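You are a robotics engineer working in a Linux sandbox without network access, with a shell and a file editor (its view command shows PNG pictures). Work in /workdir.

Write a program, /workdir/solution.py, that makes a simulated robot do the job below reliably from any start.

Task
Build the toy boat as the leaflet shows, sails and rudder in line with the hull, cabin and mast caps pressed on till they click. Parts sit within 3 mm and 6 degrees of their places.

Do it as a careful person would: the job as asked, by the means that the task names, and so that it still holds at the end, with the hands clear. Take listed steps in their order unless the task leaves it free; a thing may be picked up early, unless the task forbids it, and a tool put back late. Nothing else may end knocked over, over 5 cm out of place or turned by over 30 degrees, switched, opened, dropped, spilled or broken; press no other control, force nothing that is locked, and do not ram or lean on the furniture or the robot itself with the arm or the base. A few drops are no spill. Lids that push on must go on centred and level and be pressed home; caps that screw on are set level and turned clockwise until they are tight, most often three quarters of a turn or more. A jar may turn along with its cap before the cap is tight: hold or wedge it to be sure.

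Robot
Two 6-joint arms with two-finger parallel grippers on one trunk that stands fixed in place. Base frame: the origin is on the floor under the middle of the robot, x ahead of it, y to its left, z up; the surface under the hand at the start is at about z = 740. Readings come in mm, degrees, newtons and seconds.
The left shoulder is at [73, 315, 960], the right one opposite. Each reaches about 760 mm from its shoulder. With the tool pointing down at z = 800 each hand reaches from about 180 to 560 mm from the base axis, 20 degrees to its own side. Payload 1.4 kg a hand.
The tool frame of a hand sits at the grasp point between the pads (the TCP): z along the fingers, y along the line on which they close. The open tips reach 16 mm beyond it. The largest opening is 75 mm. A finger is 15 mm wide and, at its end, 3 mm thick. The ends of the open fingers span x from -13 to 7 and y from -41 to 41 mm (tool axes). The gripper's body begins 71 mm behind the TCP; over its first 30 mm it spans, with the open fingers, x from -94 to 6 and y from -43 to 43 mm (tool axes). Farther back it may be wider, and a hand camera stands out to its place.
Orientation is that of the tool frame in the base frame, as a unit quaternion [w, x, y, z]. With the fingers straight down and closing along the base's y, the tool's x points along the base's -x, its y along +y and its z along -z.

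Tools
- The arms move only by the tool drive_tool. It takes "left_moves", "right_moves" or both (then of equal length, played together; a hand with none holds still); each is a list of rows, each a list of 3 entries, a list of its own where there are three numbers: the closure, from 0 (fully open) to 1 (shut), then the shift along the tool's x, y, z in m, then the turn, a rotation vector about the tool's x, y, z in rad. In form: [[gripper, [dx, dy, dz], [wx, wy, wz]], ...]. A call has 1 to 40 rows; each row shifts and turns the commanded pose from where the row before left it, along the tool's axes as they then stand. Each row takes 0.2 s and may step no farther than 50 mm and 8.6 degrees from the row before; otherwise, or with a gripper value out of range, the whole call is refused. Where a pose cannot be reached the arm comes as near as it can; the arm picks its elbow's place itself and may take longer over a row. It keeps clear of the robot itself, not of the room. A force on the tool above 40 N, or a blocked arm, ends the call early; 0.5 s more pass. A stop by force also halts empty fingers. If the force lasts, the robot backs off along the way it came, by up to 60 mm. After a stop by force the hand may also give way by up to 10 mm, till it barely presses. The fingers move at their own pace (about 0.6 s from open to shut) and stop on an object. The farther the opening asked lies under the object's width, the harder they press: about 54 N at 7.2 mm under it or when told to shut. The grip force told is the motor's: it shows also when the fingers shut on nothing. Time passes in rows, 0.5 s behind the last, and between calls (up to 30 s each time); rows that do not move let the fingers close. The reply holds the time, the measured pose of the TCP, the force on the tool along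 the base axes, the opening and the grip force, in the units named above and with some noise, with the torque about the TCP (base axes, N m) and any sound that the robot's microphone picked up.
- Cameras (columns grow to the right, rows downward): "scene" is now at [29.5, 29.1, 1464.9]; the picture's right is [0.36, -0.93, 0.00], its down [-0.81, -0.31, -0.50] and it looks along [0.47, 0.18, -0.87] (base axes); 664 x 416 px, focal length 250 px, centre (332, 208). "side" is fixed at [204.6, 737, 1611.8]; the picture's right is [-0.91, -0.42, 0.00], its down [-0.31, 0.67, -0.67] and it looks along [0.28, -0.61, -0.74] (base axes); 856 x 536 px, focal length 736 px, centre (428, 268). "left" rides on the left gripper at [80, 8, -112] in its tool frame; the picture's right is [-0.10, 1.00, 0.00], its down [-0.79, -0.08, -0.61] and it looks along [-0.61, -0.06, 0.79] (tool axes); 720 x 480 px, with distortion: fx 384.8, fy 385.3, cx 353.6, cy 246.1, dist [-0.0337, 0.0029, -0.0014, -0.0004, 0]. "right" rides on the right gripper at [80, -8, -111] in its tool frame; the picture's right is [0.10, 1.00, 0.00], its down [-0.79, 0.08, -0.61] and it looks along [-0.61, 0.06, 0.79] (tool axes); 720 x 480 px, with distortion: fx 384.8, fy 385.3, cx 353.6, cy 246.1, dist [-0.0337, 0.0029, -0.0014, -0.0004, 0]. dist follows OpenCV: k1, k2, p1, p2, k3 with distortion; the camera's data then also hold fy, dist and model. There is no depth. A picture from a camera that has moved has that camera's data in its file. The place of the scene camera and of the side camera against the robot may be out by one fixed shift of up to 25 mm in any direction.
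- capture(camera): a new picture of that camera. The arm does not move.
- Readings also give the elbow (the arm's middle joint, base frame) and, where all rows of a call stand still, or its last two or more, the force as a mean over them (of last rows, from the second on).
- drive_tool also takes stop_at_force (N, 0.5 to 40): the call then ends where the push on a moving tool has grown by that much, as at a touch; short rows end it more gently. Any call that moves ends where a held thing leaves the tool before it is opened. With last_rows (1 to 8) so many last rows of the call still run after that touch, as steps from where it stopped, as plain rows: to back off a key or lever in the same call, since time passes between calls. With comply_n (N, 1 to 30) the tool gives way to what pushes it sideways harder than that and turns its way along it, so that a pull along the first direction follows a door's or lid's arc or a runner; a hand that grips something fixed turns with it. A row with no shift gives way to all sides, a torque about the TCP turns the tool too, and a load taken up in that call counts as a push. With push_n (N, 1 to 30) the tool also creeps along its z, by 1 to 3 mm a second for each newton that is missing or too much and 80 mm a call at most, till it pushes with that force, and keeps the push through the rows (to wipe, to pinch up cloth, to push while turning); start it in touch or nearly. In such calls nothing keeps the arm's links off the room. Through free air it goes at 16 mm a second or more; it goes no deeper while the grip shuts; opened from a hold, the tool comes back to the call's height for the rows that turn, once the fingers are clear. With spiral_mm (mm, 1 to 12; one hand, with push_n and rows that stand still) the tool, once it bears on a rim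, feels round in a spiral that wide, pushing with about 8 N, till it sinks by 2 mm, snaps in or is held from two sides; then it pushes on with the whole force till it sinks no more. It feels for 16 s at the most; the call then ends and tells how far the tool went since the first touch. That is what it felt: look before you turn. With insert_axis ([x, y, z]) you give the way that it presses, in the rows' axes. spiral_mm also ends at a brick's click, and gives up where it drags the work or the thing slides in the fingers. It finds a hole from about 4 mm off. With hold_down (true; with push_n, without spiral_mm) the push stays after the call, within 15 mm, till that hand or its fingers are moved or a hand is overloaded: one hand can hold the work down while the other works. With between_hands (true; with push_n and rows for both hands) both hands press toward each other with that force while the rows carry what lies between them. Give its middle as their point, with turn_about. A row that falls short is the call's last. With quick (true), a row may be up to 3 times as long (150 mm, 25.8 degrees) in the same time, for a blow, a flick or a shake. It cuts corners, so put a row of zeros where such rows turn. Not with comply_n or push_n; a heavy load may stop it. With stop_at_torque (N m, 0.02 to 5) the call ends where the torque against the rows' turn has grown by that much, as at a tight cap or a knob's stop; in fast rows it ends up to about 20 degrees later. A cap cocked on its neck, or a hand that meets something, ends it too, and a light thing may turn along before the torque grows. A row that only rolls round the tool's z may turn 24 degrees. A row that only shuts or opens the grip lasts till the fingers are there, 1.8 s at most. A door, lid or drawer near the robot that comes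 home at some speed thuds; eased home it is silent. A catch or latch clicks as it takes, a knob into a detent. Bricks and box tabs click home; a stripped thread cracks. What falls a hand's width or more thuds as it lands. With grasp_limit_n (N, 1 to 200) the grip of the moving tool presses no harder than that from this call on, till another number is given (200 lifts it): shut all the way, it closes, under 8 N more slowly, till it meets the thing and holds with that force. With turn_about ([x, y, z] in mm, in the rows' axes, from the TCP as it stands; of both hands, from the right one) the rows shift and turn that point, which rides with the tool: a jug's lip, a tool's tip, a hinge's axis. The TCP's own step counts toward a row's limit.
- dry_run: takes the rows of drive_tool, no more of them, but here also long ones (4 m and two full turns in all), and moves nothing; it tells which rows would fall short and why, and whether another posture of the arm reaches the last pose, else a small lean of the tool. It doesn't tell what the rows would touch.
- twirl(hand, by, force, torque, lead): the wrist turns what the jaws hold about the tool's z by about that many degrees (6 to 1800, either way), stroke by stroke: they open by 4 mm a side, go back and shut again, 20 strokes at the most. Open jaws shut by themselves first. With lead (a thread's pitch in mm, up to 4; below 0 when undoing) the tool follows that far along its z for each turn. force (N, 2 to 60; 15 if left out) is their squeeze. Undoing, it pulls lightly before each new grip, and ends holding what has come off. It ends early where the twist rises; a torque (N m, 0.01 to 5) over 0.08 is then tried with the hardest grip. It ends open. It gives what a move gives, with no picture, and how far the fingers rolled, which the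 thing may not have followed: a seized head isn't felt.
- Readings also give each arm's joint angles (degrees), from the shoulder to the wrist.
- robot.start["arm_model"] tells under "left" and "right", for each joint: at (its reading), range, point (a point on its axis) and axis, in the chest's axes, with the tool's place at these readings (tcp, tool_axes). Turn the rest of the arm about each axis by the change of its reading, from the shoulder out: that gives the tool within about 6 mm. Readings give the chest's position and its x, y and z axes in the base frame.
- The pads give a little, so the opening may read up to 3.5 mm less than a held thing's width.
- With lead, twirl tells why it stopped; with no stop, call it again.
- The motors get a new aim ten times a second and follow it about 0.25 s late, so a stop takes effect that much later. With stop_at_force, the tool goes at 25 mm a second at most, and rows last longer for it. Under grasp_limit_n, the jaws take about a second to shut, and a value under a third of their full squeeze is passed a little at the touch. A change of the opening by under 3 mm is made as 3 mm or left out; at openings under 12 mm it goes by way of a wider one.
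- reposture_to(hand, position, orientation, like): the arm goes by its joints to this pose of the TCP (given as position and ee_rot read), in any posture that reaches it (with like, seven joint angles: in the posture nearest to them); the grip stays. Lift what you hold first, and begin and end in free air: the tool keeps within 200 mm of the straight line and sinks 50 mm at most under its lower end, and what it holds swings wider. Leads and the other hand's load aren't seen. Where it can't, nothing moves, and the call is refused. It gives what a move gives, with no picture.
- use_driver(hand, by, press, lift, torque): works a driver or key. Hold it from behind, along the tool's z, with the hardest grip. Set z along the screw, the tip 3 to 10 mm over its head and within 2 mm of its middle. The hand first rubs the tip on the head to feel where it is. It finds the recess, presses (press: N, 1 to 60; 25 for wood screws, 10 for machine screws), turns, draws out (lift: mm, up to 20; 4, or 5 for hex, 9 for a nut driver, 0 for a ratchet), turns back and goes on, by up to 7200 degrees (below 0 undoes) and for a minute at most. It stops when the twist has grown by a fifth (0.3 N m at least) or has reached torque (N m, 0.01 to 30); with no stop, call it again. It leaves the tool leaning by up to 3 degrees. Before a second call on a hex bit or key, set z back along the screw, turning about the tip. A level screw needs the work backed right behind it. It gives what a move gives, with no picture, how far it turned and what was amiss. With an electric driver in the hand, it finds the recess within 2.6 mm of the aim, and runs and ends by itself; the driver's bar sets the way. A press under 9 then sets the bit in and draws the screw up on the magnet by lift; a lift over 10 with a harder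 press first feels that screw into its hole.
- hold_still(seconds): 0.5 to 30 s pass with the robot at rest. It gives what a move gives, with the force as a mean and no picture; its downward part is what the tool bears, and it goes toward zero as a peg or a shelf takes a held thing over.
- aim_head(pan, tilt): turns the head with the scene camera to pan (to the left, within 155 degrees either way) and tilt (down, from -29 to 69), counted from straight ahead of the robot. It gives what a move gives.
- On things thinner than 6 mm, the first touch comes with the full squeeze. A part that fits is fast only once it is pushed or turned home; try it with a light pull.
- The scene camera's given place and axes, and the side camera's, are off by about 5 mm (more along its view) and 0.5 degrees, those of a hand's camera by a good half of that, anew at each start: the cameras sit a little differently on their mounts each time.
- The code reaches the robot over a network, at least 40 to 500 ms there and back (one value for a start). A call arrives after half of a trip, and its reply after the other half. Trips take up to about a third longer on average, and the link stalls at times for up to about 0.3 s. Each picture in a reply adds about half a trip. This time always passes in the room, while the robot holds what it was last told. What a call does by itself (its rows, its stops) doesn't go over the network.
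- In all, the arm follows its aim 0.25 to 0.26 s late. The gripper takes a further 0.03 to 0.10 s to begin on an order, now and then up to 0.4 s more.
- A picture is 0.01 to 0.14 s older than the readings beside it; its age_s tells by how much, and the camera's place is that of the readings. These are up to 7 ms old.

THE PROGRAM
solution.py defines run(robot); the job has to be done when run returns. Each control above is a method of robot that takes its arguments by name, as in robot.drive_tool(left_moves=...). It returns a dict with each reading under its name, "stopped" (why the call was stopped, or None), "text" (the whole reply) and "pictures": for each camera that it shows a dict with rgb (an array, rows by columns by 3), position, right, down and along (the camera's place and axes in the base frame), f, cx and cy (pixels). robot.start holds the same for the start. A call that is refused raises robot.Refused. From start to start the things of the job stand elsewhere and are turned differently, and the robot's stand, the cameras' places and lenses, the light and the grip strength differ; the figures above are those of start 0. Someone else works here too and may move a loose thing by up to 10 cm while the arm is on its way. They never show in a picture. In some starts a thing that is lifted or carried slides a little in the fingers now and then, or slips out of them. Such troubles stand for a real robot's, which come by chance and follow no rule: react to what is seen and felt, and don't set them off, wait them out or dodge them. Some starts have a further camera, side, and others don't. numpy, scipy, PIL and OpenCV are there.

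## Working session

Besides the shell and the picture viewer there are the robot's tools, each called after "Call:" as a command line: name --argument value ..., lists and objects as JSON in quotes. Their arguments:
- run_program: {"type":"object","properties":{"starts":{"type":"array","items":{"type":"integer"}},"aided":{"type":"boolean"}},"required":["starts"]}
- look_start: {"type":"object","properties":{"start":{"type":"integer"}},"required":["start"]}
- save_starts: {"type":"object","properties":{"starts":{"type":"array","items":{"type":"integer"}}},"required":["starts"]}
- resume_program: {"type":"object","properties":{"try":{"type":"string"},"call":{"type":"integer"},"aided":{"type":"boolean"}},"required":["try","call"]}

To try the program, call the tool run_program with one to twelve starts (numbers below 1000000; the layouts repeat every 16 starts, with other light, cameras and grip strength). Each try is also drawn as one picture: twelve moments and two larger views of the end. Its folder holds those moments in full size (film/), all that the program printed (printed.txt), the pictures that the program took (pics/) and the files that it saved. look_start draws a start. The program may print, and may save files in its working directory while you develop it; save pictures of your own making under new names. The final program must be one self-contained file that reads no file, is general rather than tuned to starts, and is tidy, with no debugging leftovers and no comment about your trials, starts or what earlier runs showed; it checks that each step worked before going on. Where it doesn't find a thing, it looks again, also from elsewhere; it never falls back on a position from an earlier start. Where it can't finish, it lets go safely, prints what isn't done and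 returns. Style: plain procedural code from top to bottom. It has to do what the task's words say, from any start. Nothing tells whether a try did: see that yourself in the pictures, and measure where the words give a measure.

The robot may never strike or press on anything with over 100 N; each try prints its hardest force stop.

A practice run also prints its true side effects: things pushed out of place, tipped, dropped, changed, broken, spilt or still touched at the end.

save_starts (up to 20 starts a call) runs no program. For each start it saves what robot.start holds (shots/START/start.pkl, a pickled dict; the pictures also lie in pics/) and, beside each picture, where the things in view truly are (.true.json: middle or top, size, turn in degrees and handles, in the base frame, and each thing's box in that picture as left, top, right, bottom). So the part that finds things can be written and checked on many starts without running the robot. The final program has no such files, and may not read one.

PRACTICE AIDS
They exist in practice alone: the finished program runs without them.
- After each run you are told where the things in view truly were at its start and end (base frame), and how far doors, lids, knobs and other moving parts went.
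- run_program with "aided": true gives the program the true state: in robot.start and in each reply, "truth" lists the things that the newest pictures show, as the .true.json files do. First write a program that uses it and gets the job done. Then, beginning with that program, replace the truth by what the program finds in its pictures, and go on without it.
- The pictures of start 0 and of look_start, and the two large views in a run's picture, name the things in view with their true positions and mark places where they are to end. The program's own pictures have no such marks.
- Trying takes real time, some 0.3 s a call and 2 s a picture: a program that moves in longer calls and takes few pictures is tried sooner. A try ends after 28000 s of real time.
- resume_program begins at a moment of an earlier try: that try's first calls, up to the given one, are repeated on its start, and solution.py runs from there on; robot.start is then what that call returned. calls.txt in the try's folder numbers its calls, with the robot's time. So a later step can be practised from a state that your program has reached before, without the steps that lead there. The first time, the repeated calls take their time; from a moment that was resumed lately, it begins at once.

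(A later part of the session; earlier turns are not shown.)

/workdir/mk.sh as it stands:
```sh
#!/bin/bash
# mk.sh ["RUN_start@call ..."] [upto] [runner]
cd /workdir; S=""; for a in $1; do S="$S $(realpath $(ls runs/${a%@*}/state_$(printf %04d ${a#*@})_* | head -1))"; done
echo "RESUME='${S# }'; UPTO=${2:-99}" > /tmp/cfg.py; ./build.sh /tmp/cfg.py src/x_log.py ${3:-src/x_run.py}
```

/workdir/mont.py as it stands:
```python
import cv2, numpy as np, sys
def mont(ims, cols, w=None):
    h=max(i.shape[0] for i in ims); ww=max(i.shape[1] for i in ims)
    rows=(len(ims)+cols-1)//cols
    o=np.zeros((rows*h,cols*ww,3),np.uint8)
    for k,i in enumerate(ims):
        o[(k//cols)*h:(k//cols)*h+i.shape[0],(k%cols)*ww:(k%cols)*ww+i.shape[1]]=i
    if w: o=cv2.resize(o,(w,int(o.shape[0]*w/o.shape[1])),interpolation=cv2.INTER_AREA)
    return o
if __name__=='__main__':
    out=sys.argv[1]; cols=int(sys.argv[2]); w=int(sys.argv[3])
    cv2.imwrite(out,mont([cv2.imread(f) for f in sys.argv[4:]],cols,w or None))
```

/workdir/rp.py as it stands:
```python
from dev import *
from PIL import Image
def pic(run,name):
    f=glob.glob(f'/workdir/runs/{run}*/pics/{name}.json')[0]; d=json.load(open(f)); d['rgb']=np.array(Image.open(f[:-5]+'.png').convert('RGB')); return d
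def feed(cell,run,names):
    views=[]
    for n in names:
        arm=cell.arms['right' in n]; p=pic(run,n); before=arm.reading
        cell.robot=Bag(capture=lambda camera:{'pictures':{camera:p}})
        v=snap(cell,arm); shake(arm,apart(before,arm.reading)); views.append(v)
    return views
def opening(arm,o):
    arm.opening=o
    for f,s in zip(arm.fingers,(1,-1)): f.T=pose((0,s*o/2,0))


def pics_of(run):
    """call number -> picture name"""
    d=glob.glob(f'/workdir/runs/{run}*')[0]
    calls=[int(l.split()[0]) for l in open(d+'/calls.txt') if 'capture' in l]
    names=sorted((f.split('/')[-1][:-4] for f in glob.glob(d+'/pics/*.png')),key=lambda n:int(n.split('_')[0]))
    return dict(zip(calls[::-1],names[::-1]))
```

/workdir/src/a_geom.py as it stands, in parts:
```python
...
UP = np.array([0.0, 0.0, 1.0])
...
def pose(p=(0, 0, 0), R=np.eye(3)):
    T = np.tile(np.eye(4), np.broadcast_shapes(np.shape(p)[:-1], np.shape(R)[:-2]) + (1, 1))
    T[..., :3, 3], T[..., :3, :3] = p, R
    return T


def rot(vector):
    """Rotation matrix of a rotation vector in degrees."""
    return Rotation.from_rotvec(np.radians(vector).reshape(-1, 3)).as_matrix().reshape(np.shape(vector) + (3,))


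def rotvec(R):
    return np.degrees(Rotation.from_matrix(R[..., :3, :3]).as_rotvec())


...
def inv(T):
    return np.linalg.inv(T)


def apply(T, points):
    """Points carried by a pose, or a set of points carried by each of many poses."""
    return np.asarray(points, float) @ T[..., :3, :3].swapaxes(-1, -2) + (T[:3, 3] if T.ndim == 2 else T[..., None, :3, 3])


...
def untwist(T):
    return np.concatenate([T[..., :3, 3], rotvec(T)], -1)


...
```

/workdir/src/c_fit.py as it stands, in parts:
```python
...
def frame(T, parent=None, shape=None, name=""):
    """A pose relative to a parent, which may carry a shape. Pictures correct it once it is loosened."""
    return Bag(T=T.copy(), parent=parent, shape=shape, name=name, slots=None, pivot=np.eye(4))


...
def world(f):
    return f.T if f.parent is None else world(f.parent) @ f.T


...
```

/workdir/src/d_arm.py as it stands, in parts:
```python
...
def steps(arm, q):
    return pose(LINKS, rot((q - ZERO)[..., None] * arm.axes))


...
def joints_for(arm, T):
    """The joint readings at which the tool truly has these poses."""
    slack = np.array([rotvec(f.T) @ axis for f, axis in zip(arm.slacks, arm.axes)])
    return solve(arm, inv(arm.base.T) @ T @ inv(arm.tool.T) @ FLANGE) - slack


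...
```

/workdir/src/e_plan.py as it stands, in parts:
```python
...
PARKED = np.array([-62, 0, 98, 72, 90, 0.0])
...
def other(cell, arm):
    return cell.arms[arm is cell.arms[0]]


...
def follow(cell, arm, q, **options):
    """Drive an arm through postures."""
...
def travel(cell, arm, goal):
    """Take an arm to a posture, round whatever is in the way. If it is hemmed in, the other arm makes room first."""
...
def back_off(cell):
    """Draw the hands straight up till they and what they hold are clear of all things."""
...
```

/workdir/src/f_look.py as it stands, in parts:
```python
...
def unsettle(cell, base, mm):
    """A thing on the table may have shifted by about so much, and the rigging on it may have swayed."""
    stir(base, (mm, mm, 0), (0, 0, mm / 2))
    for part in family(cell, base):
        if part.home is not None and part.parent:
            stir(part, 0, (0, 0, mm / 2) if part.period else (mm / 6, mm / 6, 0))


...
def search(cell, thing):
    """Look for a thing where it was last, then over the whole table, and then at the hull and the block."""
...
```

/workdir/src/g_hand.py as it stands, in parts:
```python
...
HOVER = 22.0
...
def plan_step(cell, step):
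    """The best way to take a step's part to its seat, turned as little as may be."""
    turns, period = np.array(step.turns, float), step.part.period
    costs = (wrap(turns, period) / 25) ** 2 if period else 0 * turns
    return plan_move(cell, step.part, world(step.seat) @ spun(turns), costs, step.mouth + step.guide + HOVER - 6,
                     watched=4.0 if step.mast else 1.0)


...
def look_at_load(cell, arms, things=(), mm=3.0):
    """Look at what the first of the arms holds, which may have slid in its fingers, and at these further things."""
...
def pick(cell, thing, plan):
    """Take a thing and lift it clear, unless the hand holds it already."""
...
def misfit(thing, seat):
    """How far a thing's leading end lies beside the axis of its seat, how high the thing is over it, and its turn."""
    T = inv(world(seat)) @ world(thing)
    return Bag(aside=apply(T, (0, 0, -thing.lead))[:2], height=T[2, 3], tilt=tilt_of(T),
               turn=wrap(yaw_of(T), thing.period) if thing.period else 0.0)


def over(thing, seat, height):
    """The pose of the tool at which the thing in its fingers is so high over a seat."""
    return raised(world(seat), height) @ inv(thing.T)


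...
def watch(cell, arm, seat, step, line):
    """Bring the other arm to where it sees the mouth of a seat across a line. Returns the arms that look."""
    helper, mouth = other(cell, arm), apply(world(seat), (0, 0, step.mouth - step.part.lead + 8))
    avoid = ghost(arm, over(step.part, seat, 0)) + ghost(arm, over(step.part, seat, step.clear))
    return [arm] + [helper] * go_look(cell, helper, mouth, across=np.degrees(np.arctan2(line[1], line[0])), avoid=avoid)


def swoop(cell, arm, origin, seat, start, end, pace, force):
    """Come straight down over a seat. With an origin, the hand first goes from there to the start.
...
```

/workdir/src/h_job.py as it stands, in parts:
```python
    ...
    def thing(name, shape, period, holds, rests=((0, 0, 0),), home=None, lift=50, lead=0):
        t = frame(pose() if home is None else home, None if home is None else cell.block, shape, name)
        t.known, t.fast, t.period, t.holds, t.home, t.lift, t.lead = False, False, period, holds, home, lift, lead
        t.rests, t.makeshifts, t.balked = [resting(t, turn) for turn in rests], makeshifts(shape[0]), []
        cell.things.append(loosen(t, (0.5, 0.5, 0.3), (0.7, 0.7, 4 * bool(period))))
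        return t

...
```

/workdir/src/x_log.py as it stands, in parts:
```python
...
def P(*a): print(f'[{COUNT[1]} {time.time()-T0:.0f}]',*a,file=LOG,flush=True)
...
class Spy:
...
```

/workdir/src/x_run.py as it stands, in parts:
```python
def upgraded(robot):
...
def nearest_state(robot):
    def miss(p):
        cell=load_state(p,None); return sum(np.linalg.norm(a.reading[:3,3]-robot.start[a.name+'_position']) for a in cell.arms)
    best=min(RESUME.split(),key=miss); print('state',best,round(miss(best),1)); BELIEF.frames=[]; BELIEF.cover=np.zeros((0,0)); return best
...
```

```bash
cd /workdir && grep -n "plan cabin\|TROUBLE\|result cabin\|in hand\|down \[" runs/053_start506/log.txt | sed -n 8,60p | cut -c1-140; echo; grep " off \|plan cabin\|TROUBLE" runs/053_start506/log.txt | sed -n 38,110p | cut -c1-100 | awk '{ $1="";$2=""; print}' | sed 's/\[0\.. 0\.. 0\..\]$//'
```

```text
69:[113 211] in hand [-3.7 -0.   2.9] 52.5 0.0
130:[227 363] TROUBLE the cabin does not go in
133:[229 365] in hand [-1.1 -0.1  0.1] 58.3 0.2
136:[234 383] in hand [-0.9 -0.1 -0.3] 58.1 0.2
137:[237 387] down [ 396.2 -206.2  744.4] 7.4
142:[241 392] TROUBLE the cabin is not where it was
151:[259 415] plan cabin right 1.6 [  0. -20.   0.] 89.8 [ 0.  0. 11.]
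157:[269 426] in hand [ 0.2 -0.2 -0.1] 21.4 -0.2
159:[276 438] in hand [ 0.1 -0.1  0.1] 21.3 -0.5
220:[391 574] TROUBLE the cabin does not go in
223:[393 576] in hand [ 0.7 -0.1 -0.6] 25.4 -0.6
225:[396 579] in hand [ 0.7 -0.1 -0.7] 25.3 -0.6
226:[398 582] down [ 358.2 -204.2  739.5] 0.5
228:[402 585] plan cabin right 1.6 [  0. -20.   0.] 89.8 [ 0.  0. 11.]
234:[414 596] in hand [-0.3 -0.2  1.1] 20.7 -0.1
236:[421 608] in hand [-0.4 -0.1  1.2] 20.6 -0.3
297:[534 760] TROUBLE the cabin does not go in
300:[536 763] in hand [ 0.4 -0.1  0.4] 25.1 -0.5
302:[539 766] in hand [ 0.3 -0.1  0.4] 25.0 -0.5
303:[541 769] down [ 357.9 -205.7  738.5] 0.6
305:[545 772] plan cabin right 1.6 [  0. -20.   0.] 89.8 [ 0.  0. 11.]
311:[557 784] in hand [-0.2 -0.3  1.3] 20.7 -0.1
313:[564 796] in hand [-0.4 -0.2  1.7] 20.5 -0.3
375:[678 949] TROUBLE the cabin does not go in
378:[680 952] in hand [ 0.4 -0.1  0.9] 24.7 -0.5
380:[683 956] in hand [ 0.3 -0.1  0.9] 24.6 -0.6
381:[685 959] down [ 359.6 -204.9  738.7] 0.8
383:[688 961] plan cabin right 1.6 [  0. -20.   0.] 89.7 [ 0.  0. 11.]
389:[701 974] in hand [-1.3 -0.3 -0.9] 20.7 -0.4
391:[708 988] in hand [-1.7 -0.1 -0.4] 20.5 -0.4
453:[821 1132] TROUBLE the cabin does not go in
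456:[823 1135] in hand [-0.7 -0.1 -1.4] 27.2 -0.4
458:[826 1138] in hand [-0.6 -0.1 -1.5] 27.0 -0.5
459:[828 1141] down [ 359.9 -203.4  738.6] 0.4
461:[832 1143] plan cabin right 1.6 [  0. -20.   0.] 89.8 [ 0.  0. 11.]
468:[845 1155] in hand [-0.7 -0.2  0.5] 20.7 -0.3
470:[852 1166] in hand [-1.1 -0.1  1.1] 20.6 -0.5
516:[920 1245] result cabin [ 0.2 -0.1] 0.3 1.2 -0.5 True
524:[933 1259] in hand [-3.9  0.1  1.8] 12.0 0.4
526:[940 1273] in hand [-2.9  0.2 -0.1] 12.6 0.5
641:[1030 1388] TROUBLE the hull is not where it was
669:[1049 1487] in hand [-3.5  0.  -5.4] 56.7 0.0
671:[1052 1490] in hand [-3.6 -0.1 -5.3] 56.7 -0.3
672:[1054 1492] down [429.5 281.7 796.7] 55.0
681:[1062 1499] TROUBLE the rudder is not where it was
713:[1096 1593] down [ 393.8 -215.   782.9] 97.4
721:[1110 1605] in hand [ 0.5 -0.1 -2.4] 47.5 -0.0
723:[1117 1621] in hand [-0.  -0.  -1.1] 48.1 0.0
765:[1185 1694] in hand [ 0.1  0.  -1.4] 36.5 0.1
767:[1192 1707] in hand [-0.1  0.  -0.7] 36.6 0.2
794:[1236 1755] in hand [-0.3  0.  -0.9] 27.2 0.1
796:[1243 1767] in hand [-1.7  0.  -2.9] 28.4 0.1
820:[1282 1815] in hand [-0.6  0.1 -0.1] 19.7 0.2

  TROUBLE the cabin is not where it was
  plan cabin right 1.6 [ 0. -20. 0.] 89.8 [ 0. 0. 11.]
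  off [-1.3 3.1] 24.0 0.7 1.1 False 
  off [ 1.1 -2. ] 6.1 0.2 0.0 False 
  off [-0.9 0.2] 3.5 0.1 -0.3 False 
  off [-0.1 -0.2] 4.0 0.1 -0.3 False 
  off [ 0.1 -0.2] -0.2 0.7 -0.5 True 
  off [ 0.7 -0.4] 2.1 0.4 -0.5 False 
  off [-0.7 0.3] 5.0 0.2 -0.3 False 
  off [ 0.1 -0.7] 3.6 0.2 0.0 False 
  off [ 0.1 -0.7] 3.8 0.3 0.0 False 
  off [ 0. -0.1] 2.5 0.3 0.1 False 
  off [ 0.4 -0.7] -0.5 1.0 0.1 True 
  off [-1.2 0.4] 2.4 0.4 -0.0 False 
  off [-0.5 -1.1] 3.9 0.1 -0.1 False 
  off [ 0. -1.4] 3.7 0.1 -0.1 False 
  off [-1.1 0.4] 3.0 0.2 0.2 False 
  off [ 0.2 -0.4] 4.3 0.3 0.2 False 
  off [ 0. -0.5] -0.4 0.8 0.2 True 
  off [ 0.8 -0.3] 3.5 0.0 0.1 False 
  off [ 0.8 -0.5] 2.4 0.1 0.2 False 
  off [ 0.5 -0.2] 4.9 0.1 0.2 False 
  off [ 0.7 -0.6] -0.4 0.9 0.2 True 
  off [-0.1 0.5] 3.2 0.2 0.2 False 
  off [-0.8 -0.1] 3.3 0.1 0.1 False 
  off [-0.4 -0.5] 3.6 0.0 0.1 False 
  off [-0.6 -0.3] 3.7 0.0 0.1 False 
  off [-0. 0.2] 4.5 0.1 -0.3 False 
  off [-1.2 0.8] -0.4 0.3 -0.3 True 
  off [-0.3 0.7] 3.0 0.2 -0.3 False 
  off [-0.6 -0.8] 4.1 0.3 -0.2 False 
  off [-1.1 -0.5] 5.1 0.3 -0.0 False 
  TROUBLE the cabin does not go in
  plan cabin right 1.6 [ 0. -20. 0.] 89.8 [ 0. 0. 11.]
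  off [-0.8 1.4] 26.7 0.4 1.0 False 
  off [-0.1 -1.4] 4.6 0.3 -0.2 False 
  off [ 0.8 -0.8] 3.1 0.5 -0.2 False 
  off [-0. -0.1] 4.3 0.0 -0.2 False 
  off [ 0.2 -0.2] 0.2 0.0 -0.1 True 
  off [0.6 0.3] 1.9 0.0 -0.0 False 
  off [-1. 1.4] 4.5 0.0 -0.1 False 
  off [ 2.4 -1.1] 4.6 0.1 -0.1 False 
  off [0.3 0.4] 3.3 0.0 -0.1 False 
  off [0.3 0.1] 0.1 0.0 -0.1 True 
  off [-0.8 0.7] 3.4 0.2 -0.0 False 
  off [ 0.7 -0.3] 4.1 0.4 0.0 False 
  off [-0. 0.2] 4.6 0.2 -0.0 False 
  off [-0.1 0.7] -0.3 1.0 0.0 True 
  off [-0. 0.1] 0.9 0.3 0.2 False 
  off [0.1 0.3] -0.0 0.4 0.2 True 
  off [-0.7 0.1] 3.7 0.2 0.1 False 
  off [ 0.3 -0.7] 3.8 0.2 0.1 False 
  off [-0.3 -0.3] 4.2 0.2 0.1 False 
  off [ 0.1 -0.9] -0.2 0.7 0.1 True 
  off [-0.5 -0.1] 3.4 0.4 0.1 False 
  off [-0.7 0.1] 2.3 0.4 0.1 False 
  off [ 1.3 -0.9] 4.3 0.4 0.1 False 
  off [-0.4 0.4] 2.8 0.1 0.1 False 
  off [ 0.5 -0.7] -0.3 0.7 0.0 True 
  off [-1.1 0.1] 4.3 0.5 -0.1 False 
  off [-1. 0.3] 3.3 0.2 -0.0 False 
  off [ 0.1 -0.3] 4.5 0.1 -0.0 False 
  off [ 0.6 -1. ] -0.4 0.9 -0.1 True 
  off [ 0.9 -0.4] 2.9 0.3 -0.1 False 
  TROUBLE the cabin does not go in
  plan cabin right 1.6 [ 0. -20. 0.] 89.8 [ 0. 0. 11.]
  off [-0.1 -1.2] 24.7 0.4 0.5 False 
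  off [0.2 1. ] 4.8 0.3 0.1 False 
  off [0.2 0.1] 4.2 0.3 -0.1 False 
  off [ 0.6 -0.3] 0.1 0.3 -0.3 True 
  off [ 0.6 -0.5] 5.1 0.1 -0.3 False 
  off [ 0.2 -0.3] 4.0 0.1 -0.3 False 
  off [-0.2 0.1] 0.1 0.2 -0.3 True 
```

```bash
cd /workdir && cat src/b_shapes.py && sed -n 1,210p src/e_plan.py | sed -n '/^def follow/,$p' | head -120
```

```text
TONES = {  # mean brightness, red-green, green-blue; spread of brightness, of saturation, of hue
    "table": (0.0, 0.005, 0.005, 0.4, 0.025, 0.015),
    "dark": (-1.35, 0.08, 0.06, 0.55, 0.1, 0.06),
    "finger": (-1.0, 0.015, 0.015, 0.55, 0.03, 0.02),
    "wood": (0.0, 0.092, 0.122, 0.42, 0.04, 0.02),
    "brass": (-0.45, 0.13, 0.23, 0.5, 0.085, 0.055),
    "blue": (-1.0, -0.062, -0.135, 0.45, 0.07, 0.035),
    "keel": (-1.2, 0.26, 0.012, 0.45, 0.08, 0.03),
    "mast": (-0.55, 0.19, 0.148, 0.35, 0.04, 0.024),
    "rudder": (-0.75, 0.2, 0.12, 0.48, 0.055, 0.024),
    "white": (0.15, 0.023, 0.038, 0.35, 0.025, 0.014),
    "red": (-0.7, 0.46, 0.035, 0.35, 0.08, 0.03),
    "green": (-0.38, -0.15, 0.12, 0.38, 0.07, 0.03),
    "orange": (-0.15, 0.28, 0.14, 0.48, 0.085, 0.035),
    "yellow": (-0.1, 0.094, 0.28, 0.42, 0.06, 0.03),
}
PAINT = {name: i for i, name in enumerate(TONES)}
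TONE_MEAN = np.array([t[:3] for t in TONES.values()])
TONE_WHITEN = np.array([rot((np.degrees(np.arctan2(t[2], t[1])), 0, 0)) / t[3:] for t in TONES.values()])

TABLE, DECK, SOCKET_TOP = 740.0, 40.0, 66.0
RUDDER_X, BOLLARD_X, AFT_X, WELL_X, FORE_X = -137.0, -82.0, -35.0, 20.0, 75.0


def hull_shape():
    half = np.array([(-150, 32), (-120, 39), (-70, 44.5), (-10, 46), (40, 43.5), (80, 36), (115, 23), (150, 2.2)])
    xy = np.vstack([half, half[::-1] * [1, -1]])

    def ring(z, stern=-150, bow=150, beam=1.0):
        return np.c_[stern + (xy[:, 0] + 150) / 300 * (bow - stern), xy[:, 1] * beam, np.full(len(xy), z)]

    waterline = ring(12, -147, 134, 0.88)
    shape = [loft("wood", [ring(DECK - 4), ring(DECK)]), loft("blue", [waterline, ring(DECK - 4)], 0.2),
             loft("keel", [ring(0, -146, 124, 0.74), waterline], 0.2), hole(3.3, DECK, RUDDER_X),
             turned("brass", [(4.95, DECK), (4.95, 57.5), (4.1, 58.3)], BOLLARD_X)]
    for x in (AFT_X, FORE_X):
        shape += [turned("brass", [(9.95, DECK), (9.95, SOCKET_TOP - 0.8), (9.1, SOCKET_TOP)], x),
                  hole(5.25, SOCKET_TOP, x)]
    shape += [box("wood", WELL_X + x - 2, WELL_X + x + 2, 17, DECK, DECK + 5.5, 0) for x in (-20, 20)]
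    return shape + [hole(12.5, DECK, WELL_X, paint="blue", weight=0.3)]


HULL = hull_shape()
BLOCK_TOP = 38.0
BLOCK = [box("wood", -78.2, 78.2, 72.6, 0, BLOCK_TOP)]
BALLAST = [turned("brass", [(11, 0), (11.8, 0.8), (11.8, 32), (11, 32.8)])]
CAP = [turned("yellow", [(9, 0), (9, 14.9), (6.6, 18.7), (4, 20)]), turned("dark", [(3.2, -0.02), (3.2, 0)])]
RING = [turned("orange", [(13.4 + 7.4 * np.cos(a), 7.4 + 7.4 * np.sin(a)) for a in np.radians(range(-90, 91, 30))])]
MAST = [turned("mast", [(4.85, 0), (4.85, 140.4)]), turned("brass", [(2.9, 140.4), (2.9, 149), (2, 150)])]
RUDDER = [box("rudder", -39, 11, 5.8, 0, 15.4), rod("rudder", (11, 10.3), (29, 10.3), 3.1),
          plate("rudder", [(-20, 0), (-38, 0), (-46, -34), (-22, -34)], 2.2),
          turned("brass", [(2, -20), (2.9, -19), (2.9, 0)])]
CABIN = [box("white", -25, 25, 20.7, 0, 17.3),
         loft("green", [[(x * (25.7 - e), y * (21.5 - e), z) for x, y in ((-1, -1), (1, -1), (1, 1), (-1, 1))]
                        for e, z in ((0, 17.3), (0, 20.6), (1.2, 21.8))])]
CABIN += [plate("dark", [(x + 3.7 * np.cos(a), 9.2 + 3.7 * np.sin(a)) for a in np.radians(range(0, 360, 30))], 21.1, 0.5)
          for x in (-13, 0, 13)]


def sail_shape(paint):
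    return [turned("wood", [(8.1, 0), (8.1, 107.2), (7.3, 108)]), hole(5.45, 108), rod("wood", (-7, 4), (-90, 4), 2.3),
            rod("wood", (-7, 89.7), (-53, 106.9), 2.1), plate(paint, [(-7, 4), (-89, 4), (-51.4, 106.3), (-7, 89.7)], 0.5)]


def finger_shape(sign, carries_bar):
    """One finger in the tool's axes, with its pad in the plane y = 0."""
    cuts = [(16.5, 5.7, -4.8, 0.1, 2.8), (3.9, 5.8, -16.9, 0.1, 5.1), (-8, 5.9, -27, 0.7, 7.2), (-45.7, 6.2, -61.4, 3.1, 21.9),
            (-66, 6.2, -80, 3.1, 21.9)]
    rings = [[(near, sign * inner, z), (near, sign * outer, z), (far, sign * max(inner + 1, 1.4 + 0.3 * outer), z),
              (far, sign * inner, z)] for z, near, far, inner, outer in cuts]
    shape = [loft("finger", rings[i:i + 2], float(i < 3)) for i in range(4)]
    if carries_bar:
        shape.append(loft("finger", [[(7, -sign * 36, z), (7, sign * 22, z), (-20, sign * 22, z), (-20, -sign * 36, z)]
                                     for z in (-58, -72)], 0))
    return shape


PALM = [box("finger", -94, 7, 43, -101, -69, 0), turned("finger", [(34, -200), (34, -101)], -44, weight=0, sides=8)]
CAMERA = [plate("finger", [(90.3, -103.6), (69.7, -119.4), (84.3, -138.4), (104.9, -122.6)], 22, 0),
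          box("finger", -10, 75, 13, -133, -118, 0)]
WRIST = [box("finger", -42, 42, 46, -105, 42, 0)]
FOREARM = [plate("white", [(-45, -45), (40, -45), (245, 20), (245, 102), (20, 102), (-45, 45)], 48, 0)]
UPPER_ARM = [box("white", -48, 48, 55, -110, 264, 0)]
ROOM = [box("table", 738, 1500, 1500, TABLE, 2000, 0), box("table", -500, 175, 1500, 0, 930, 0),
        box("table", -100, 95, 95, 0, 1600, 0)]
def follow(cell, arm, q, **options):
    """Drive an arm through postures."""
    reply = drive(cell, {arm: rows_through(arm, chain(arm, q, False)[:, -1])}, **options)
    if arm.held and arm.opening < arm.way.width - arm.way.give:
        thing, arm.held = arm.held, None
        lose(thing)
        raise Trouble(f"the {thing.name} slipped from the fingers")
    return reply


def travel(cell, arm, goal):
    """Take an arm to a posture, round whatever is in the way. If it is hemmed in, the other arm makes room first."""
    for _ in range(3):
        distance = np.abs(goal - arm.q).max()
        if distance < 2.5:
            return
        mover, way = arm, find_way(cell, arm, goal)
        if way is None and distance > 8 and not other(cell, arm).held:
            mover = other(cell, arm)
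            way = find_way(cell, mover, PARKED)
        if way is None:
            break
        follow(cell, mover, stations(mover, way))
        note("travel", mover, goal, way)
    if np.abs(goal - arm.q).max() > 8:
        raise Trouble(f"the {arm.name} arm has no free way")


def slide(cell, arm, goal, pace=20.0, **options):
    """Move the tool straight toward a pose. Returns the robot's reply."""
    now = world(arm.tool)
    move = untwist(inv(now) @ goal)
    count = 1 + int(max(np.linalg.norm(move[:3]) / pace, np.linalg.norm(move[3:]) / 4))
    return follow(cell, arm, joints_for(arm, now @ twist(np.linspace(0, move, count + 1))), **options)


def reach(cell, arm, goal, within=2.5, tries=3):
    """Move the tool straight to a pose and make up for what it falls short."""
    for _ in range(tries):
        if apart(world(arm.tool), goal) > within:
            slide(cell, arm, goal)


def back_off(cell):
    """Draw the hands straight up till they and what they hold are clear of all things."""
    for arm in cell.arms:
        tools = raised(world(arm.tool), np.arange(0, 160, 10))
        q = joints_for(arm, tools)
        gap = arm_gaps(arm, q, arm.opening, obstacles(cell, arm), load_of(arm)).min(1)
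        enough = np.r_[(gap[:-1] > ROOMY) | (leeway(q[1:]) < -3), True].argmax()
        if enough:
            slide(cell, arm, tools[enough], pace=8)


def set_opening(cell, arm, opening, **options):
    arm.closure = float(np.clip(1 - opening / WIDE, 0, 1))
    return drive(cell, {arm: still(arm, 1)}, **options)


def vantages(cell, arm, spot, distances=(260, 320, 390), lowest=0.0, heading=None, across=None, pitch=35, avoid=()):
    """Postures, the best first, from which an arm's camera sees a spot: on a heading, or across another."""
    options = grid(range(-180, 180, 15), range(-10, 66, 15), distances, (0, -0.4, 0.4))
    T = aimed(np.zeros(3), options[:, 0], options[:, 1])
    rays = (T[:, :3, :3] @ unit(options[:, 3:] * (0, 1, 0) + (-0.4, 0, 0.917))[..., None])[..., 0]
    T[:, :3, 3] = spot - apply(T, arm.mount[None, :3, 3])[:, 0] - options[:, 2:3] * rays
    q, sight = joints_for(arm, T), np.degrees(np.arctan2(rays[:, 1], rays[:, 0]))
    cost = ((options[:, 1] - pitch) / 35) ** 2 + options[:, 2] / 200 + 2 / np.maximum(leeway(q), 1) + 3 * np.abs(options[:, 3])
    if heading is not None:
        cost += (wrap(sight - heading) / 40) ** 2
    if across is not None:
        cost += 4 * np.cos(np.radians(sight - across)) ** 2
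    order = [i for i in np.argsort(cost) if leeway(q[i]) > 0 and T[i, 2, 3] > lowest][:400]
    bodies = obstacles(cell, arm)
    for margin, i in ((margin, i) for margin in (26, 12) for i in order):
        if arm_gaps(arm, q[i:i + 1], WIDE, bodies + list(avoid)).min() > margin:
            eye = frame(T[i] @ arm.mount)
            p = apply(inv(eye.T), spot + grid([-7, 7], [-7, 7], [-4, 12]))
            if (cast(Bag(eye=eye), bodies, p[:, :2] / p[:, 2:])[0] > p[:, 2] - 35).mean() > 0.8:
                yield q[i]


def go_look(cell, arm, spot, **wishes):
    """Take an arm to where its camera sees a spot. Returns whether there is such a place."""
    arm.closure *= bool(arm.held)
    for q, _ in zip(vantages(cell, arm, spot, **wishes), range(4)):
        if find_way(cell, arm, q) is not None:
            travel(cell, arm, q)
            return True
    return False
```

```bash
cd /workdir && cat > t_cab.py <<'E'
import glob,re,sys,numpy as np
rows=[]
for f in sorted(glob.glob('runs/0[3-5]*/log.txt')):
    on=False; seq=[]
    for l in open(f):
        if 'plan cabin' in l: on=True; seq=[]; head=l.split('plan cabin')[1].split('[')[0].split()[0]; pitch=None
        elif on and 'in hand' in l and pitch is None: pitch=l.split(']')[-1].split()[0]
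        elif on and ' off [' in l:
            m=re.search(r'off \[(.*?)\] (\S+) (\S+) (\S+) (\w+)',l); a=[float(x) for x in m[1].split()]
            seq.append((a,float(m[2]),float(m[3]),float(m[4]),m[5]=='True'))
        elif on and ('result cabin' in l or 'TROUBLE' in l or ' plan ' in l):
            on=False
            st=[s for s in seq if s[4] and s[1]>-1.6]
            ent=[s for s in seq if s[1]<-1.6]
            print(f[5:17],head[0],pitch,'n',len(seq),'stuck',len(st),'in',ent[0][:2] if ent else None,'TR' if 'TROUBLE' in l else '')
E
python t_cab.py | awk '{print}' | tail -75
```

```text
034_start208 r 10.9 n 5 stuck 0 in ([0.1, 0.0], -3.9) 
034_start210 r 20.5 n 7 stuck 1 in ([0.3, -0.2], -4.1) 
034_start211 l 36.2 n 13 stuck 2 in ([-0.2, -1.0], -4.2) 
034_start212 r 20.3 n 6 stuck 1 in ([0.1, -0.2], -4.0) 
034_start214 r 20.4 n 8 stuck 2 in ([0.2, -0.5], -4.0) 
034_start216 r 20.5 n 4 stuck 0 in ([0.6, -0.2], -4.4) 
034_start217 r 20.5 n 18 stuck 5 in ([-0.7, -0.3], -4.0) 
034_start219 r None n 0 stuck 0 in None TR
034_start219 r 35.8 n 22 stuck 1 in ([0.2, 0.2], -1.8) 
034_start220 r 28.4 n 18 stuck 5 in ([-0.6, -0.0], -4.2) 
034_start221 r 20.2 n 14 stuck 3 in ([-0.4, 0.5], -4.1) 
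034_start222 r 20.3 n 6 stuck 1 in ([0.0, -0.3], -4.0) 
034_start223 r 20.4 n 4 stuck 0 in ([0.3, -0.3], -4.1) 
035_start300 r 28.1 n 0 stuck 0 in None TR
035_start300 l 1.2 n 30 stuck 8 in None TR
035_start301 r 20.9 n 0 stuck 0 in None TR
035_start301 r 20.6 n 6 stuck 1 in ([0.2, -0.1], -4.3) 
035_start302 r 20.4 n 0 stuck 0 in None TR
035_start303 r None n 0 stuck 0 in None TR
035_start303 r 20.6 n 15 stuck 4 in ([0.0, -0.2], -3.7) 
035_start304 r 10.8 n 0 stuck 0 in None TR
035_start304 r 11.0 n 3 stuck 0 in ([0.2, 0.2], -4.5) 
035_start305 r 20.7 n 30 stuck 8 in ([-0.1, 0.5], -4.1) 
035_start306 r 20.6 n 11 stuck 2 in ([0.0, -0.8], -4.0) 
035_start307 l None n 0 stuck 0 in None TR
035_start307 l 35.8 n 12 stuck 3 in ([-0.4, 0.1], -4.1) 
040_start302 r 47.7 n 4 stuck 0 in ([0.7, -0.1], -4.1) 
052_start414 r 21.3 n 7 stuck 0 in ([0.1, -0.2], -3.9) 
052_start426 l None n 0 stuck 0 in None TR
052_start426 r 48.8 n 12 stuck 1 in ([-2.0, 0.6], -4.1) 
053_start496 r 10.8 n 3 stuck 0 in ([0.0, 0.0], -3.9) 
053_start497 l 48.5 n 5 stuck 0 in ([-0.5, -0.2], -4.0) 
053_start498 r None n 0 stuck 0 in None TR
053_start498 r 20.5 n 16 stuck 2 in ([0.4, 0.0], -3.9) 
053_start499 l 35.9 n 19 stuck 3 in ([-0.3, -0.2], -4.2) 
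053_start501 r 10.9 n 7 stuck 0 in ([0.0, 0.1], -4.3) 
053_start503 r 35.4 n 8 stuck 0 in ([-0.4, 0.4], -4.3) 
053_start504 r 20.8 n 30 stuck 5 in None TR
053_start504 r 20.3 n 6 stuck 0 in ([-0.0, -0.1], -4.0) 
053_start505 r 20.4 n 12 stuck 1 in ([-0.3, -0.3], -3.9) 
053_start506 l 51.3 n 30 stuck 6 in None TR
053_start506 r 21.4 n 30 stuck 5 in None TR
053_start506 r 20.7 n 30 stuck 7 in None TR
053_start506 r 20.7 n 30 stuck 6 in None TR
053_start506 r 20.7 n 30 stuck 7 in None TR
053_start506 r 20.7 n 14 stuck 2 in ([-0.3, -0.2], -4.1) 
053_start508 r 28.4 n 11 stuck 1 in ([-0.1, 0.3], -4.0) 
053_start510 r 20.6 n 18 stuck 2 in ([0.0, 0.3], -3.8) 
053_start511 r 20.5 n 14 stuck 2 in ([-0.5, -0.4], -4.0) 
```

```bash
cd /workdir && grep -l "spiral" src/x_* old/* *.py 2>/dev/null; grep -l "spiral" runs/*/solution.py | head; cat seen.py; sed -n 461,516p runs/053_start506/log.txt | grep -v "look v" | cut -c1-150
```

```text
src/x_probe1.py
src/x_probe4.py
runs/006_start0/solution.py
runs/006_start8/solution.py
runs/009_start13/solution.py
runs/010_start13/solution.py
runs/011_start13/solution.py
runs/012_start13/solution.py
runs/013_start13/solution.py
runs/014_start13/solution.py
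runs/029_start109/solution.py
import sys,glob,cv2
from rp import pics_of
from mont import mont
ims=[]
for a in sys.argv[2:]:
    run,call=a.split(':'); m=pics_of(run); c=max(k for k in m if k<=int(call))
    im=cv2.imread(glob.glob(f'/workdir/runs/{run}*/pics/{m[c]}.png')[0])
    if 'scene' not in m[c]: im=im[::-1,::-1].copy()
    W=1560//int(sys.argv[1]); im=cv2.resize(im,(W,W*2//3),interpolation=cv2.INTER_AREA); cv2.putText(im,f'{run[4:]} {c}',(5,18),0,.6,(0,255,255),2); ims.append(im)
cv2.imwrite('/workdir/view/a.png',mont(ims,int(sys.argv[1])))
[832 1143] plan cabin right 1.6 [  0. -20.   0.] 89.8 [ 0.  0. 11.]
[842 1151] at grip cabin [-0.  -1.4  0.7  0.   0.1  0. ]
[843 1152]   truth boat cabin [ 363. -202.  751.] -90.0 0
[843 1152] gripped 43.0 43
[845 1155] in hand [-0.7 -0.2  0.5] 20.7 -0.3
[852 1166] in hand [-1.1 -0.1  1.1] 20.6 -0.5
[852 1166] off [0.3 3.2] 24.2 0.2 0.8 False [0.4 0.2 0.3]
[856 1171] off [ 0.8 -0.6] 6.2 0.2 -0.1 False [0.3 0.2 0.2]
[860 1175] off [ 0.9 -1.3] 5.2 0.1 -0.0 False [0.3 0.2 0.2]
[864 1179] off [-0.4 -0.4] 3.0 0.2 -0.1 False [0.3 0.2 0.2]
[867 1183] off [-0.5 -0.3] -0.7 0.2 -0.0 True [0.3 0.2 0.2]
[871 1188] off [-0.8 -0.2] 4.1 0.2 -0.1 False [0.3 0.2 0.2]
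[875 1193] off [-0.3 -1.2] 3.9 0.4 -0.1 False [0.3 0.2 0.2]
[879 1197] off [ 1.2 -1.4] 4.0 0.2 0.1 False [0.3 0.2 0.2]
[883 1202] off [-0.1  0.5] 3.6 0.2 -0.2 False [0.3 0.2 0.2]
[886 1206] off [-0.2  0.5] -0.2 1.0 -0.2 True [0.3 0.2 0.2]
[890 1210] off [-0.8  1.5] 4.6 0.6 -0.3 False [0.3 0.2 0.2]
[894 1215] off [-0.1 -0.9] 2.6 0.3 -0.1 False [0.3 0.2 0.2]
[898 1219] off [ 0.1 -0.3] 4.0 0.2 0.0 False [0.3 0.2 0.2]
[901 1223] off [-0.3 -0.2] -4.1 0.1 -0.1 False [0.3 0.2 0.2]
[902 1225] pressed [-0.   0.1  0.1  0.5  0.1 -0. ] [-0.4  0.1  0.1] [ 0.2 -0.3 -0.1] 1.4 [0.4 0.2 9.5] None
[903 1226] pressed [-0.   0.4 -0.2  1.4  0.3 -0. ] [-0.  -0.7 -0.5] [-0.3 -0.1  0.1] 0.8 [-1.8 -3.2  9.7] None
[904 1227] pressed [0.1 0.4 0.1 1.7 0.7 0. ] [-0.5 -0.9 -0.6] [-0.1 -0.2 -0. ] 0.8 [ 0.4  0.6 13.3] None
[905 1229] pressed [ 0.2  0.8 -0.2  2.5  1.1  0.1] [-1.5 -0.2 -1.1] [-0.1  0.1 -0.2] 0.2 [-1.2 -2.7 12.5] None
[906 1230] pressed [0.1 0.9 0.  2.8 1.2 0.1] [-1.4 -0.7 -1.8] [ 0.1  0.1 -0.1] -0.4 [ 0.5  1.  16.7] None
[907 1231] pressed [-0.1  1.2 -0.2  3.4  1.2  0.1] [-1.  -1.3 -2.1] [-0.2  0.4  0. ] -0.8 [-2.4 -3.2 17.7] None
[908 1232]   says heard: snap
[908 1232] pressed [-0.1  1.2  0.2  3.4  1.3  0.1] [-1.7 -1.  -2.9] [-0.2  0.3  0. ] -1.5 [-1.4 -3.  17.5] None
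[909 1234] pressed [-0.1  0.7  0.1  2.1  0.8  0.1] [-1.3 -0.7 -2.2] [-0.2  0.  -0.1] -0.9 [ 1.4 -0.5 12.3] None
[910 1235] pressed [-0.   0.4  0.1  1.2  0.5  0. ] [-1.6  0.4 -1.5] [-0.1 -0.4 -0.1] -0.1 [2.9 0.7 9.6] None
[911 1236] pressed [-0.   0.3  0.   0.7  0.3  0. ] [-0.8  0.1 -1.4] [-0.1 -0.4  0. ] -0.0 [2.  2.  8.6] None
[912 1237] pressed [-0.   0.2  0.   0.4  0.2  0. ] [-1.5  0.6 -1.2] [-0.2 -0.3 -0.1] 0.1 [-0.3 -2.3  6.9] None
[913 1238] pressed [-0.   0.1  0.   0.3  0.1  0. ] [-1.   0.4 -0.9] [-0.1 -0.4 -0.2] 0.4 [1.  0.5 4.6] None
[914 1239] pressed [-0.   0.1  0.   0.2  0.1  0. ] [-0.5  0.5 -1. ] [-0.2 -0.4  0. ] 0.3 [-1.7 -3.3  3.4] None
[915 1240] pressed [-0.   0.   0.   0.1  0.   0. ] [-0.5  0.5 -1. ] [-0.2 -0.4  0. ] 0.3 [-1.9 -3.3  3.1] None
[916 1241] pressed [-0.   0.   0.   0.1  0.   0. ] [-1.1  0.6 -1.2] [-0.1 -0.4 -0.2] 0.2 [1.7 1.1 5.8] None
[920 1245] seen on cabin hull 253.5 0.96 253/0.96 1
[920 1245] result cabin [ 0.2 -0.1] 0.3 1.2 -0.5 True
```

```bash
cd /workdir && grep -n "spiral" runs/029_start109/solution.py runs/014_start13/solution.py | cut -c1-260; grep -h -i "spiral\|felt\|sank\|drag" runs/0[0-2]*/log.txt runs/0[0-2]*/printed.txt 2>/dev/null | cut -c1-330 | head -20; ls runs/029*; python - <<'E'
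import json,glob
f=glob.glob('/workdir/shots/0/*.true.json')+glob.glob('/workdir/shots/0/pics/*.true.json')
for t in json.load(open(f[0])): 
    if 'cabin' in t['name'] or 'hull' in t['name']: print(t)
E
```

```text
runs/029_start109/solution.py:1919:            if mode=='built': r=drive(cell,{arm:still(arm,4)},push_n=6,spiral_mm=3,insert_axis=(-world(arm.tool)[2,:3]).tolist())
runs/014_start13/solution.py:1263:            clicked |= push(cell, arm, seat, 10, spiral_mm=3)
spiral 335.8 [ 398.2 -330.8  761.8] [-0.72  0.42 -1.18] [-0.4  0.3 11.8] [-1.59, -0.24, 10.48] None 
spiral 345.8 [ 396.8 -331.1  749.8] [ 0.46  1.47 -0.62] [-4.1 -0.7 11.6] [-3.1, 0.04, 10.27] None 
[86 131]   says the left tool went since the first touch: [-1.7, -8.9, -6.9] / stopped in row 6 (left hand): it sank and bears again, or is held from two sides; the commanded pose is now the measured one
calls.txt
film
film.png
log.txt
pics
printed.txt
solution.py
v001_0.jpg
v002_0.jpg
v003_0.jpg
v004_0.jpg
v005_0.jpg
v006_0.jpg
v007_0.jpg
v008_0.jpg
v009_0.jpg
v010_0.jpg
v011_0.jpg
v012_0.jpg
v013_0.jpg
v014_0.jpg
v015_0.jpg
v016_0.jpg
v017_0.jpg
v018_0.jpg
v019_0.jpg
v020_0.jpg
v021_0.jpg
v022_0.jpg
v023_0.jpg
v024_0.jpg
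v025_0.jpg
v026_0.jpg
v027_0.jpg
v028_0.jpg
v029_0.jpg
v030_0.jpg
v031_0.jpg
v032_0.jpg
v033_0.jpg
v034_0.jpgTraceback (most recent call last):
  File "<stdin>", line 4, in <module>
TypeError: string indices must be integers, not 'str'
```

```bash
cd /workdir && sed -n 1895,1935p runs/029_start109/solution.py | cut -c1-220; grep -v "look v" runs/029_start109/log.txt | cut -c1-200 | head -70
```

```text
    for t in cell.things: T=world(t); P('  ',t.name,t.known,T[:3,3],round(yaw_of(T),1),round(tilt_of(T),1),doubt(t))
    for a in cell.arms: P('  ',a.name,untwist(inv(a.stand)@a.base.T),np.array([rotvec(f.T)@x for f,x in zip(a.slacks,a.axes)]),untwist(inv(a.mount)@a.eye.T),doubt(a.tool,cell.hull))


def wig(cell,arm,seat,height,R,turns=3):
    t=np.linspace(0,1,38); r=R*np.minimum(np.minimum(.3+.8*t,t*12),(1-t)*12)
    offsets=r[:,None]*np.c_[np.cos(2*np.pi*turns*t),np.sin(2*np.pi*turns*t),0*t]
    return follow(cell,arm,joints_for(arm,pose(offsets)@over(arm.held,seat,height)))
def run(robot):
    robot=Spy(robot); cell=load_state(RESUME,robot); CELL[0]=cell
    step=cell.steps[cell.stage-2]; plan=plan_step(cell,step); arm=plan.arm; thing=step.part; base=cell.hull
    seat=frame(inv(world(base))@plan.seat,base); pick(cell,thing,plan)
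    travel(cell,other(cell,arm),PARKED); travel(cell,arm,joints_for(arm,over(thing,seat,step.mouth+HOVER)))
    arms=watch(cell,arm,seat,step,(world(seat)-world(arm.eye))[:2,3]); unsettle(cell,base,3); look_at_load(cell,arms,[base])
    aim=arm.q
    for angle in range(0,360,72):
      for mode in ('own3','own4.5','built'):
        mouth=frame(pose((1.3*np.cos(np.radians(angle)),1.3*np.sin(np.radians(angle)),0)),seat)
        for k in range(2):
            aim,stuck=swoop(cell,arm,arm.q,mouth,step.mouth+14,step.mouth+4,2.0,20); unsettle(cell,base,1); look_at_load(cell,arms,[base],.5)
        h0=world(base).copy()
        aim,stuck=swoop(cell,arm,None,mouth,misfit(thing,seat).height,step.mouth-5.5,1.5,20)
        unsettle(cell,base,.4); look_at_load(cell,arms,[base],1); o=misfit(thing,seat); f=arm.force
        if stuck:
            if mode=='built': r=drive(cell,{arm:still(arm,4)},push_n=6,spiral_mm=3,insert_axis=(-world(arm.tool)[2,:3]).tolist())
            else: wig(cell,arm,mouth,step.mouth-5.5,float(mode[3:]))
            unsettle(cell,base,2); look_at_load(cell,arms,[base],1)
        p=misfit(thing,seat)
        P('RES',angle,mode,stuck,o.aside,round(o.height-step.mouth,1),f,'->',p.aside,round(p.height-step.mouth,1),round(p.tilt,1),arm.force,'hull',untwist(inv(h0)@world(base))[[0,1,5]])
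        if thing.fast: P('RES fast'); return
        follow(cell,arm,np.linspace(aim,joints_for(arm,over(thing,seat,step.mouth+12)),5)); unsettle(cell,base,1); look_at_load(cell,arms,[base],1)
[70 68]   truth mast [391. 396. 827.] -79.0 0
[70 68]   truth mast cap [591. -42. 750.] -24.0 0
[76 72] at grip cabin [ 0.8  0.7  0.1 -0.1  0.1  0. ]
[77 73] gripped 42.8 43
[79 75] in hand [-1.6  0.   1.2] 20.6 -0.5
[81 79] in hand [-1.4  0.   1. ] 20.8 -0.6
[91 96] RES 0 own3 True [ 1.5 -0.6] 0.2 [-0.5  0.4 11.7] -> [ 1.7 -0.7] -0.2 1.3 [-2.8 -4.7 11.6] hull [ 0.4 -0.9  0.1]
[103 117] RES 0 own4.5 True [1.9 0. ] -0.2 [-0.7 -0.4 11.2] -> [ 2.3 -0.2] -1.7 4.4 [-3.2 -3.3  8.7] hull [-0.1 -1.1  0.2]
[114 143]   says the right tool went since the first touch: [-0.2, 0.0, 0.3]
[115 144] RES 0 built True [ 0.8 -0.5] -0.4 [-2.5 -2.5  9.4] -> [ 1.4 -0.7] 0.4 1.0 [0.5 0.6 6.5] hull [ 1.6  0.1 -0.1]
[127 165] RES 72 own3 True [0.5 0. ] -1.2 [-1.9 -3.  11.6] -> [ 0.1 -0.3] -3.3 5.4 [-2.3 -2.8  7.5] hull [ 0.2  0.  -0. ]
[137 177] RES 72 own4.5 False [2. 0.] -2.2 [-1.4 -2.1 10.3] -> [2. 0.] -2.2 3.5 [-1.4 -2.1 10.3] hull [ 0.7 -0.1 -0. ]
[148 208]   says the right tool went since the first touch: [-2.2, -4.7, -4.4]
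[149 210] RES 72 built True [1.8 0.2] -1.6 [-4.4 -4.7  9.9] -> [0.1 0. ] -4.9 1.1 [-5.8 -6.7 16.1] hull [ 7.  -1.7 -0.1]
[150 212]   truth boat hull [300.  21. 773.] -106.0 0
[150 212]   truth ballast weight [294.   2. 778.] -89.0 0
```

```bash
cd /workdir && sed -n 1,140p src/a_geom.py | grep -A4 "^def " | grep -v '^--' | head -120; cat build.sh; cat sub.py
```

```text
def unit(v):
    v = np.asarray(v, float)
    return v / np.maximum(np.linalg.norm(v, axis=-1, keepdims=True), 1e-9)


def pose(p=(0, 0, 0), R=np.eye(3)):
    T = np.tile(np.eye(4), np.broadcast_shapes(np.shape(p)[:-1], np.shape(R)[:-2]) + (1, 1))
    T[..., :3, 3], T[..., :3, :3] = p, R
    return T

def rot(vector):
    """Rotation matrix of a rotation vector in degrees."""
    return Rotation.from_rotvec(np.radians(vector).reshape(-1, 3)).as_matrix().reshape(np.shape(vector) + (3,))


def rotvec(R):
    return np.degrees(Rotation.from_matrix(R[..., :3, :3]).as_rotvec())


def placed(x, y, z, yaw=0.0):
    return pose((x, y, z), rot((0, 0, yaw)))


def spun(angles):
    return pose(R=rot(np.multiply.outer(angles, UP)))


def inv(T):
    return np.linalg.inv(T)


def apply(T, points):
    """Points carried by a pose, or a set of points carried by each of many poses."""
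    return np.asarray(points, float) @ T[..., :3, :3].swapaxes(-1, -2) + (T[:3, 3] if T.ndim == 2 else T[..., None, :3, 3])


def twist(d):
    d = np.asarray(d, float)
    return pose(d[..., :3], rot(d[..., 3:]))


def untwist(T):
    return np.concatenate([T[..., :3, 3], rotvec(T)], -1)


def yaw_of(T):
    return np.degrees(np.arctan2(T[1, 0] - T[0, 1], T[0, 0] + T[1, 1]))


def tilt_of(T):
    return np.degrees(np.arccos(np.clip(T[2, 2], -1, 1)))


def wrap(angle, period=360.0):
    return (angle + period / 2) % period - period / 2


def grid(*axes):
    return np.stack(np.meshgrid(*axes, indexing="ij"), -1).reshape(-1, len(axes)).astype(float)


def span(limit, step):
    return np.arange(-int(limit / step), int(limit / step) + 1) * step


# ---------------------------------------------------------------- shapes, made of convex solids
def loft(paint, rings, weight=1.0):
    """A convex solid through rings of corners. weight tells how far its outline is trusted."""
    rings = np.asarray(rings, float)
    m, k = rings.shape[:2]
    index = np.arange(m * k).reshape(m, k)
def turned(paint, profile, x=0.0, y=0.0, weight=1.0, sides=24):
    """An upright round solid; profile lists (radius, height)."""
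    a = np.arange(sides) * 2 * np.pi / sides
    grow = 2 / (1 + np.cos(np.pi / sides))
    return loft(paint, [np.c_[x + grow * r * np.cos(a), y + grow * r * np.sin(a), np.full(sides, z)]
def hole(radius, z, x=0.0, y=0.0, paint="dark", weight=1.0):
    return turned(paint, [(radius, z - 0.01), (radius, z + 0.02)], x, y, weight)


def plate(paint, outline, half, weight=1.0):
    """A solid with this (x, z) outline that spans y from -half to half."""
    return loft(paint, [[(x, y, z) for x, z in outline] for y in (-half, half)], weight)


def box(paint, x0, x1, half, z0, z1, weight=1.0):
    return plate(paint, [(x0, z0), (x1, z0), (x1, z1), (x0, z1)], half, weight)


def rod(paint, a, b, radius, weight=1.0):
    """A round bar between two (x, z) points."""
    a, b = np.array([a[0], 0.0, a[1]]), np.array([b[0], 0.0, b[1]])
    t = np.arange(12)[:, None] * np.pi / 6
    ring = radius * (np.cos(t) * [0, 1, 0] + np.sin(t) * np.cross(unit(b - a), [0, 1, 0]))
#!/bin/bash
# build.sh [extra files]: solution.py from the sources, with dev files behind
cd /workdir; : > solution.py
for f in src/[a-h]_*.py "$@"; do cat $f >> solution.py; printf '\n\n' >> solution.py; done
python - <<'P'
s=open('/workdir/solution.py').read().rstrip()+'\n'; open('/workdir/solution.py','w').write(s); compile(s,'solution.py','exec')
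P
def sub(f,a,b,n=1):
    f='/workdir/src/'+[x for x in __import__('os').listdir('/workdir/src') if x.startswith(f)][0]
    s=open(f).read(); assert a in s,(f,a); open(f,'w').write(s.replace(a,b) if n==0 else s.replace(a,b,n))
def between(f,a,b,new):
    f='/workdir/src/'+[x for x in __import__('os').listdir('/workdir/src') if x.startswith(f)][0]
    s=open(f).read(); i=s.index(a); j=s.index(b,i+1) if b else len(s); open(f,'w').write(s[:i]+new+s[j:])
```

```bash
cd /workdir && cat > src/x_hook.py <<'E'
exec(open('/workdir/src/x_run.py').read().split('def run(robot)')[0])
def hook_poses(seat, step, sx, sy, keys):
    corner=np.array([22*sx,17*sy,0.]); keys=np.array(keys,float)
    k=np.vstack([np.linspace(a,b,2+int(np.abs(b-a).max()/2.0))[i>0:] for i,(a,b) in enumerate(zip(keys,keys[1:]))])
    return world(seat)@pose(corner+k[:,:3]*(sx,sy,1)+step.mouth*UP,rot(k[:,3:]*(-sy,sx,-sx*sy)))@pose(-corner)
def run(robot):
    global RESUME
    RESUME=nearest_state(robot); robot=Spy(robot); cell=upgraded(robot); CELL[0]=cell; back_off(cell)
    step=cell.steps[1]; thing=step.part; base=cell.hull
    if not thing.known: search(cell,thing)
    plan=plan_step(cell,step); arm=plan.arm
    seat=frame(inv(world(base))@plan.seat,base); pick(cell,thing,plan)
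    travel(cell,other(cell,arm),PARKED); travel(cell,arm,joints_for(arm,over(thing,seat,step.mouth+HOVER)))
    arms=watch(cell,arm,seat,step,(world(seat)-world(arm.eye))[:2,3]); unsettle(cell,base,3); look_at_load(cell,arms,[base])
    rng=np.random.default_rng(1)
    def state(sx,sy):
        T=inv(world(seat))@world(thing); c=np.array([22*sx,17*sy,0.]); return (apply(T,c)-c)*(sx,sy,1)-step.mouth*UP, rotvec(T)*(-sy,sx,-sx*sy), arm.force
    for n in range(8):
        sx,sy=[(1,1),(1,-1),(-1,1),(-1,-1)][n%4]
        for k in range(2):
            aim,stuck=swoop(cell,arm,arm.q,seat,step.mouth+14,step.mouth+4,2.0,20); unsettle(cell,base,1); look_at_load(cell,arms,[base],.5)
        h0=world(base).copy(); o=misfit(thing,seat); P('START',sx,sy,o.aside,round(o.height-step.mouth,1),round(o.turn,1))
        keys=[(0,0,o.height-step.mouth,0,0,0),(3,3,4,7,7,.5),(3,3,-3.5,7,7,.5),(-4,-4,-3.5,7,7,.5),(-4,-4,-4,7,0,.5),(-3,-4,-5,0,0,0),(0,0,-6,0,0,0)]
        parts=[keys[i:i+2] for i in range(6)] if n<4 else [keys]
        for part in parts:
            q=joints_for(arm,hook_poses(seat,step,sx,sy,part)@inv(thing.T))
            r=follow(cell,arm,q,stop_at_force=22)
            unsettle(cell,base,1); look_at_load(cell,arms,[base],.7)
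            P('   key',part[-1],*state(sx,sy),r['stopped'])
        p=misfit(thing,seat)
        P('RES',sx,sy,'->',p.aside,round(p.height-step.mouth,1),round(p.tilt,1),round(p.turn,1),arm.force,'hull',untwist(inv(h0)@world(base))[[0,1,5]])
        if thing.fast: P('RES fast'); return
        follow(cell,arm,np.linspace(q[-1],joints_for(arm,over(thing,seat,step.mouth+14)),6)); unsettle(cell,base,1); look_at_load(cell,arms,[base],1)
E
./mk.sh "053_start506@391" 1 src/x_hook.py
```

```text
(no output)
```

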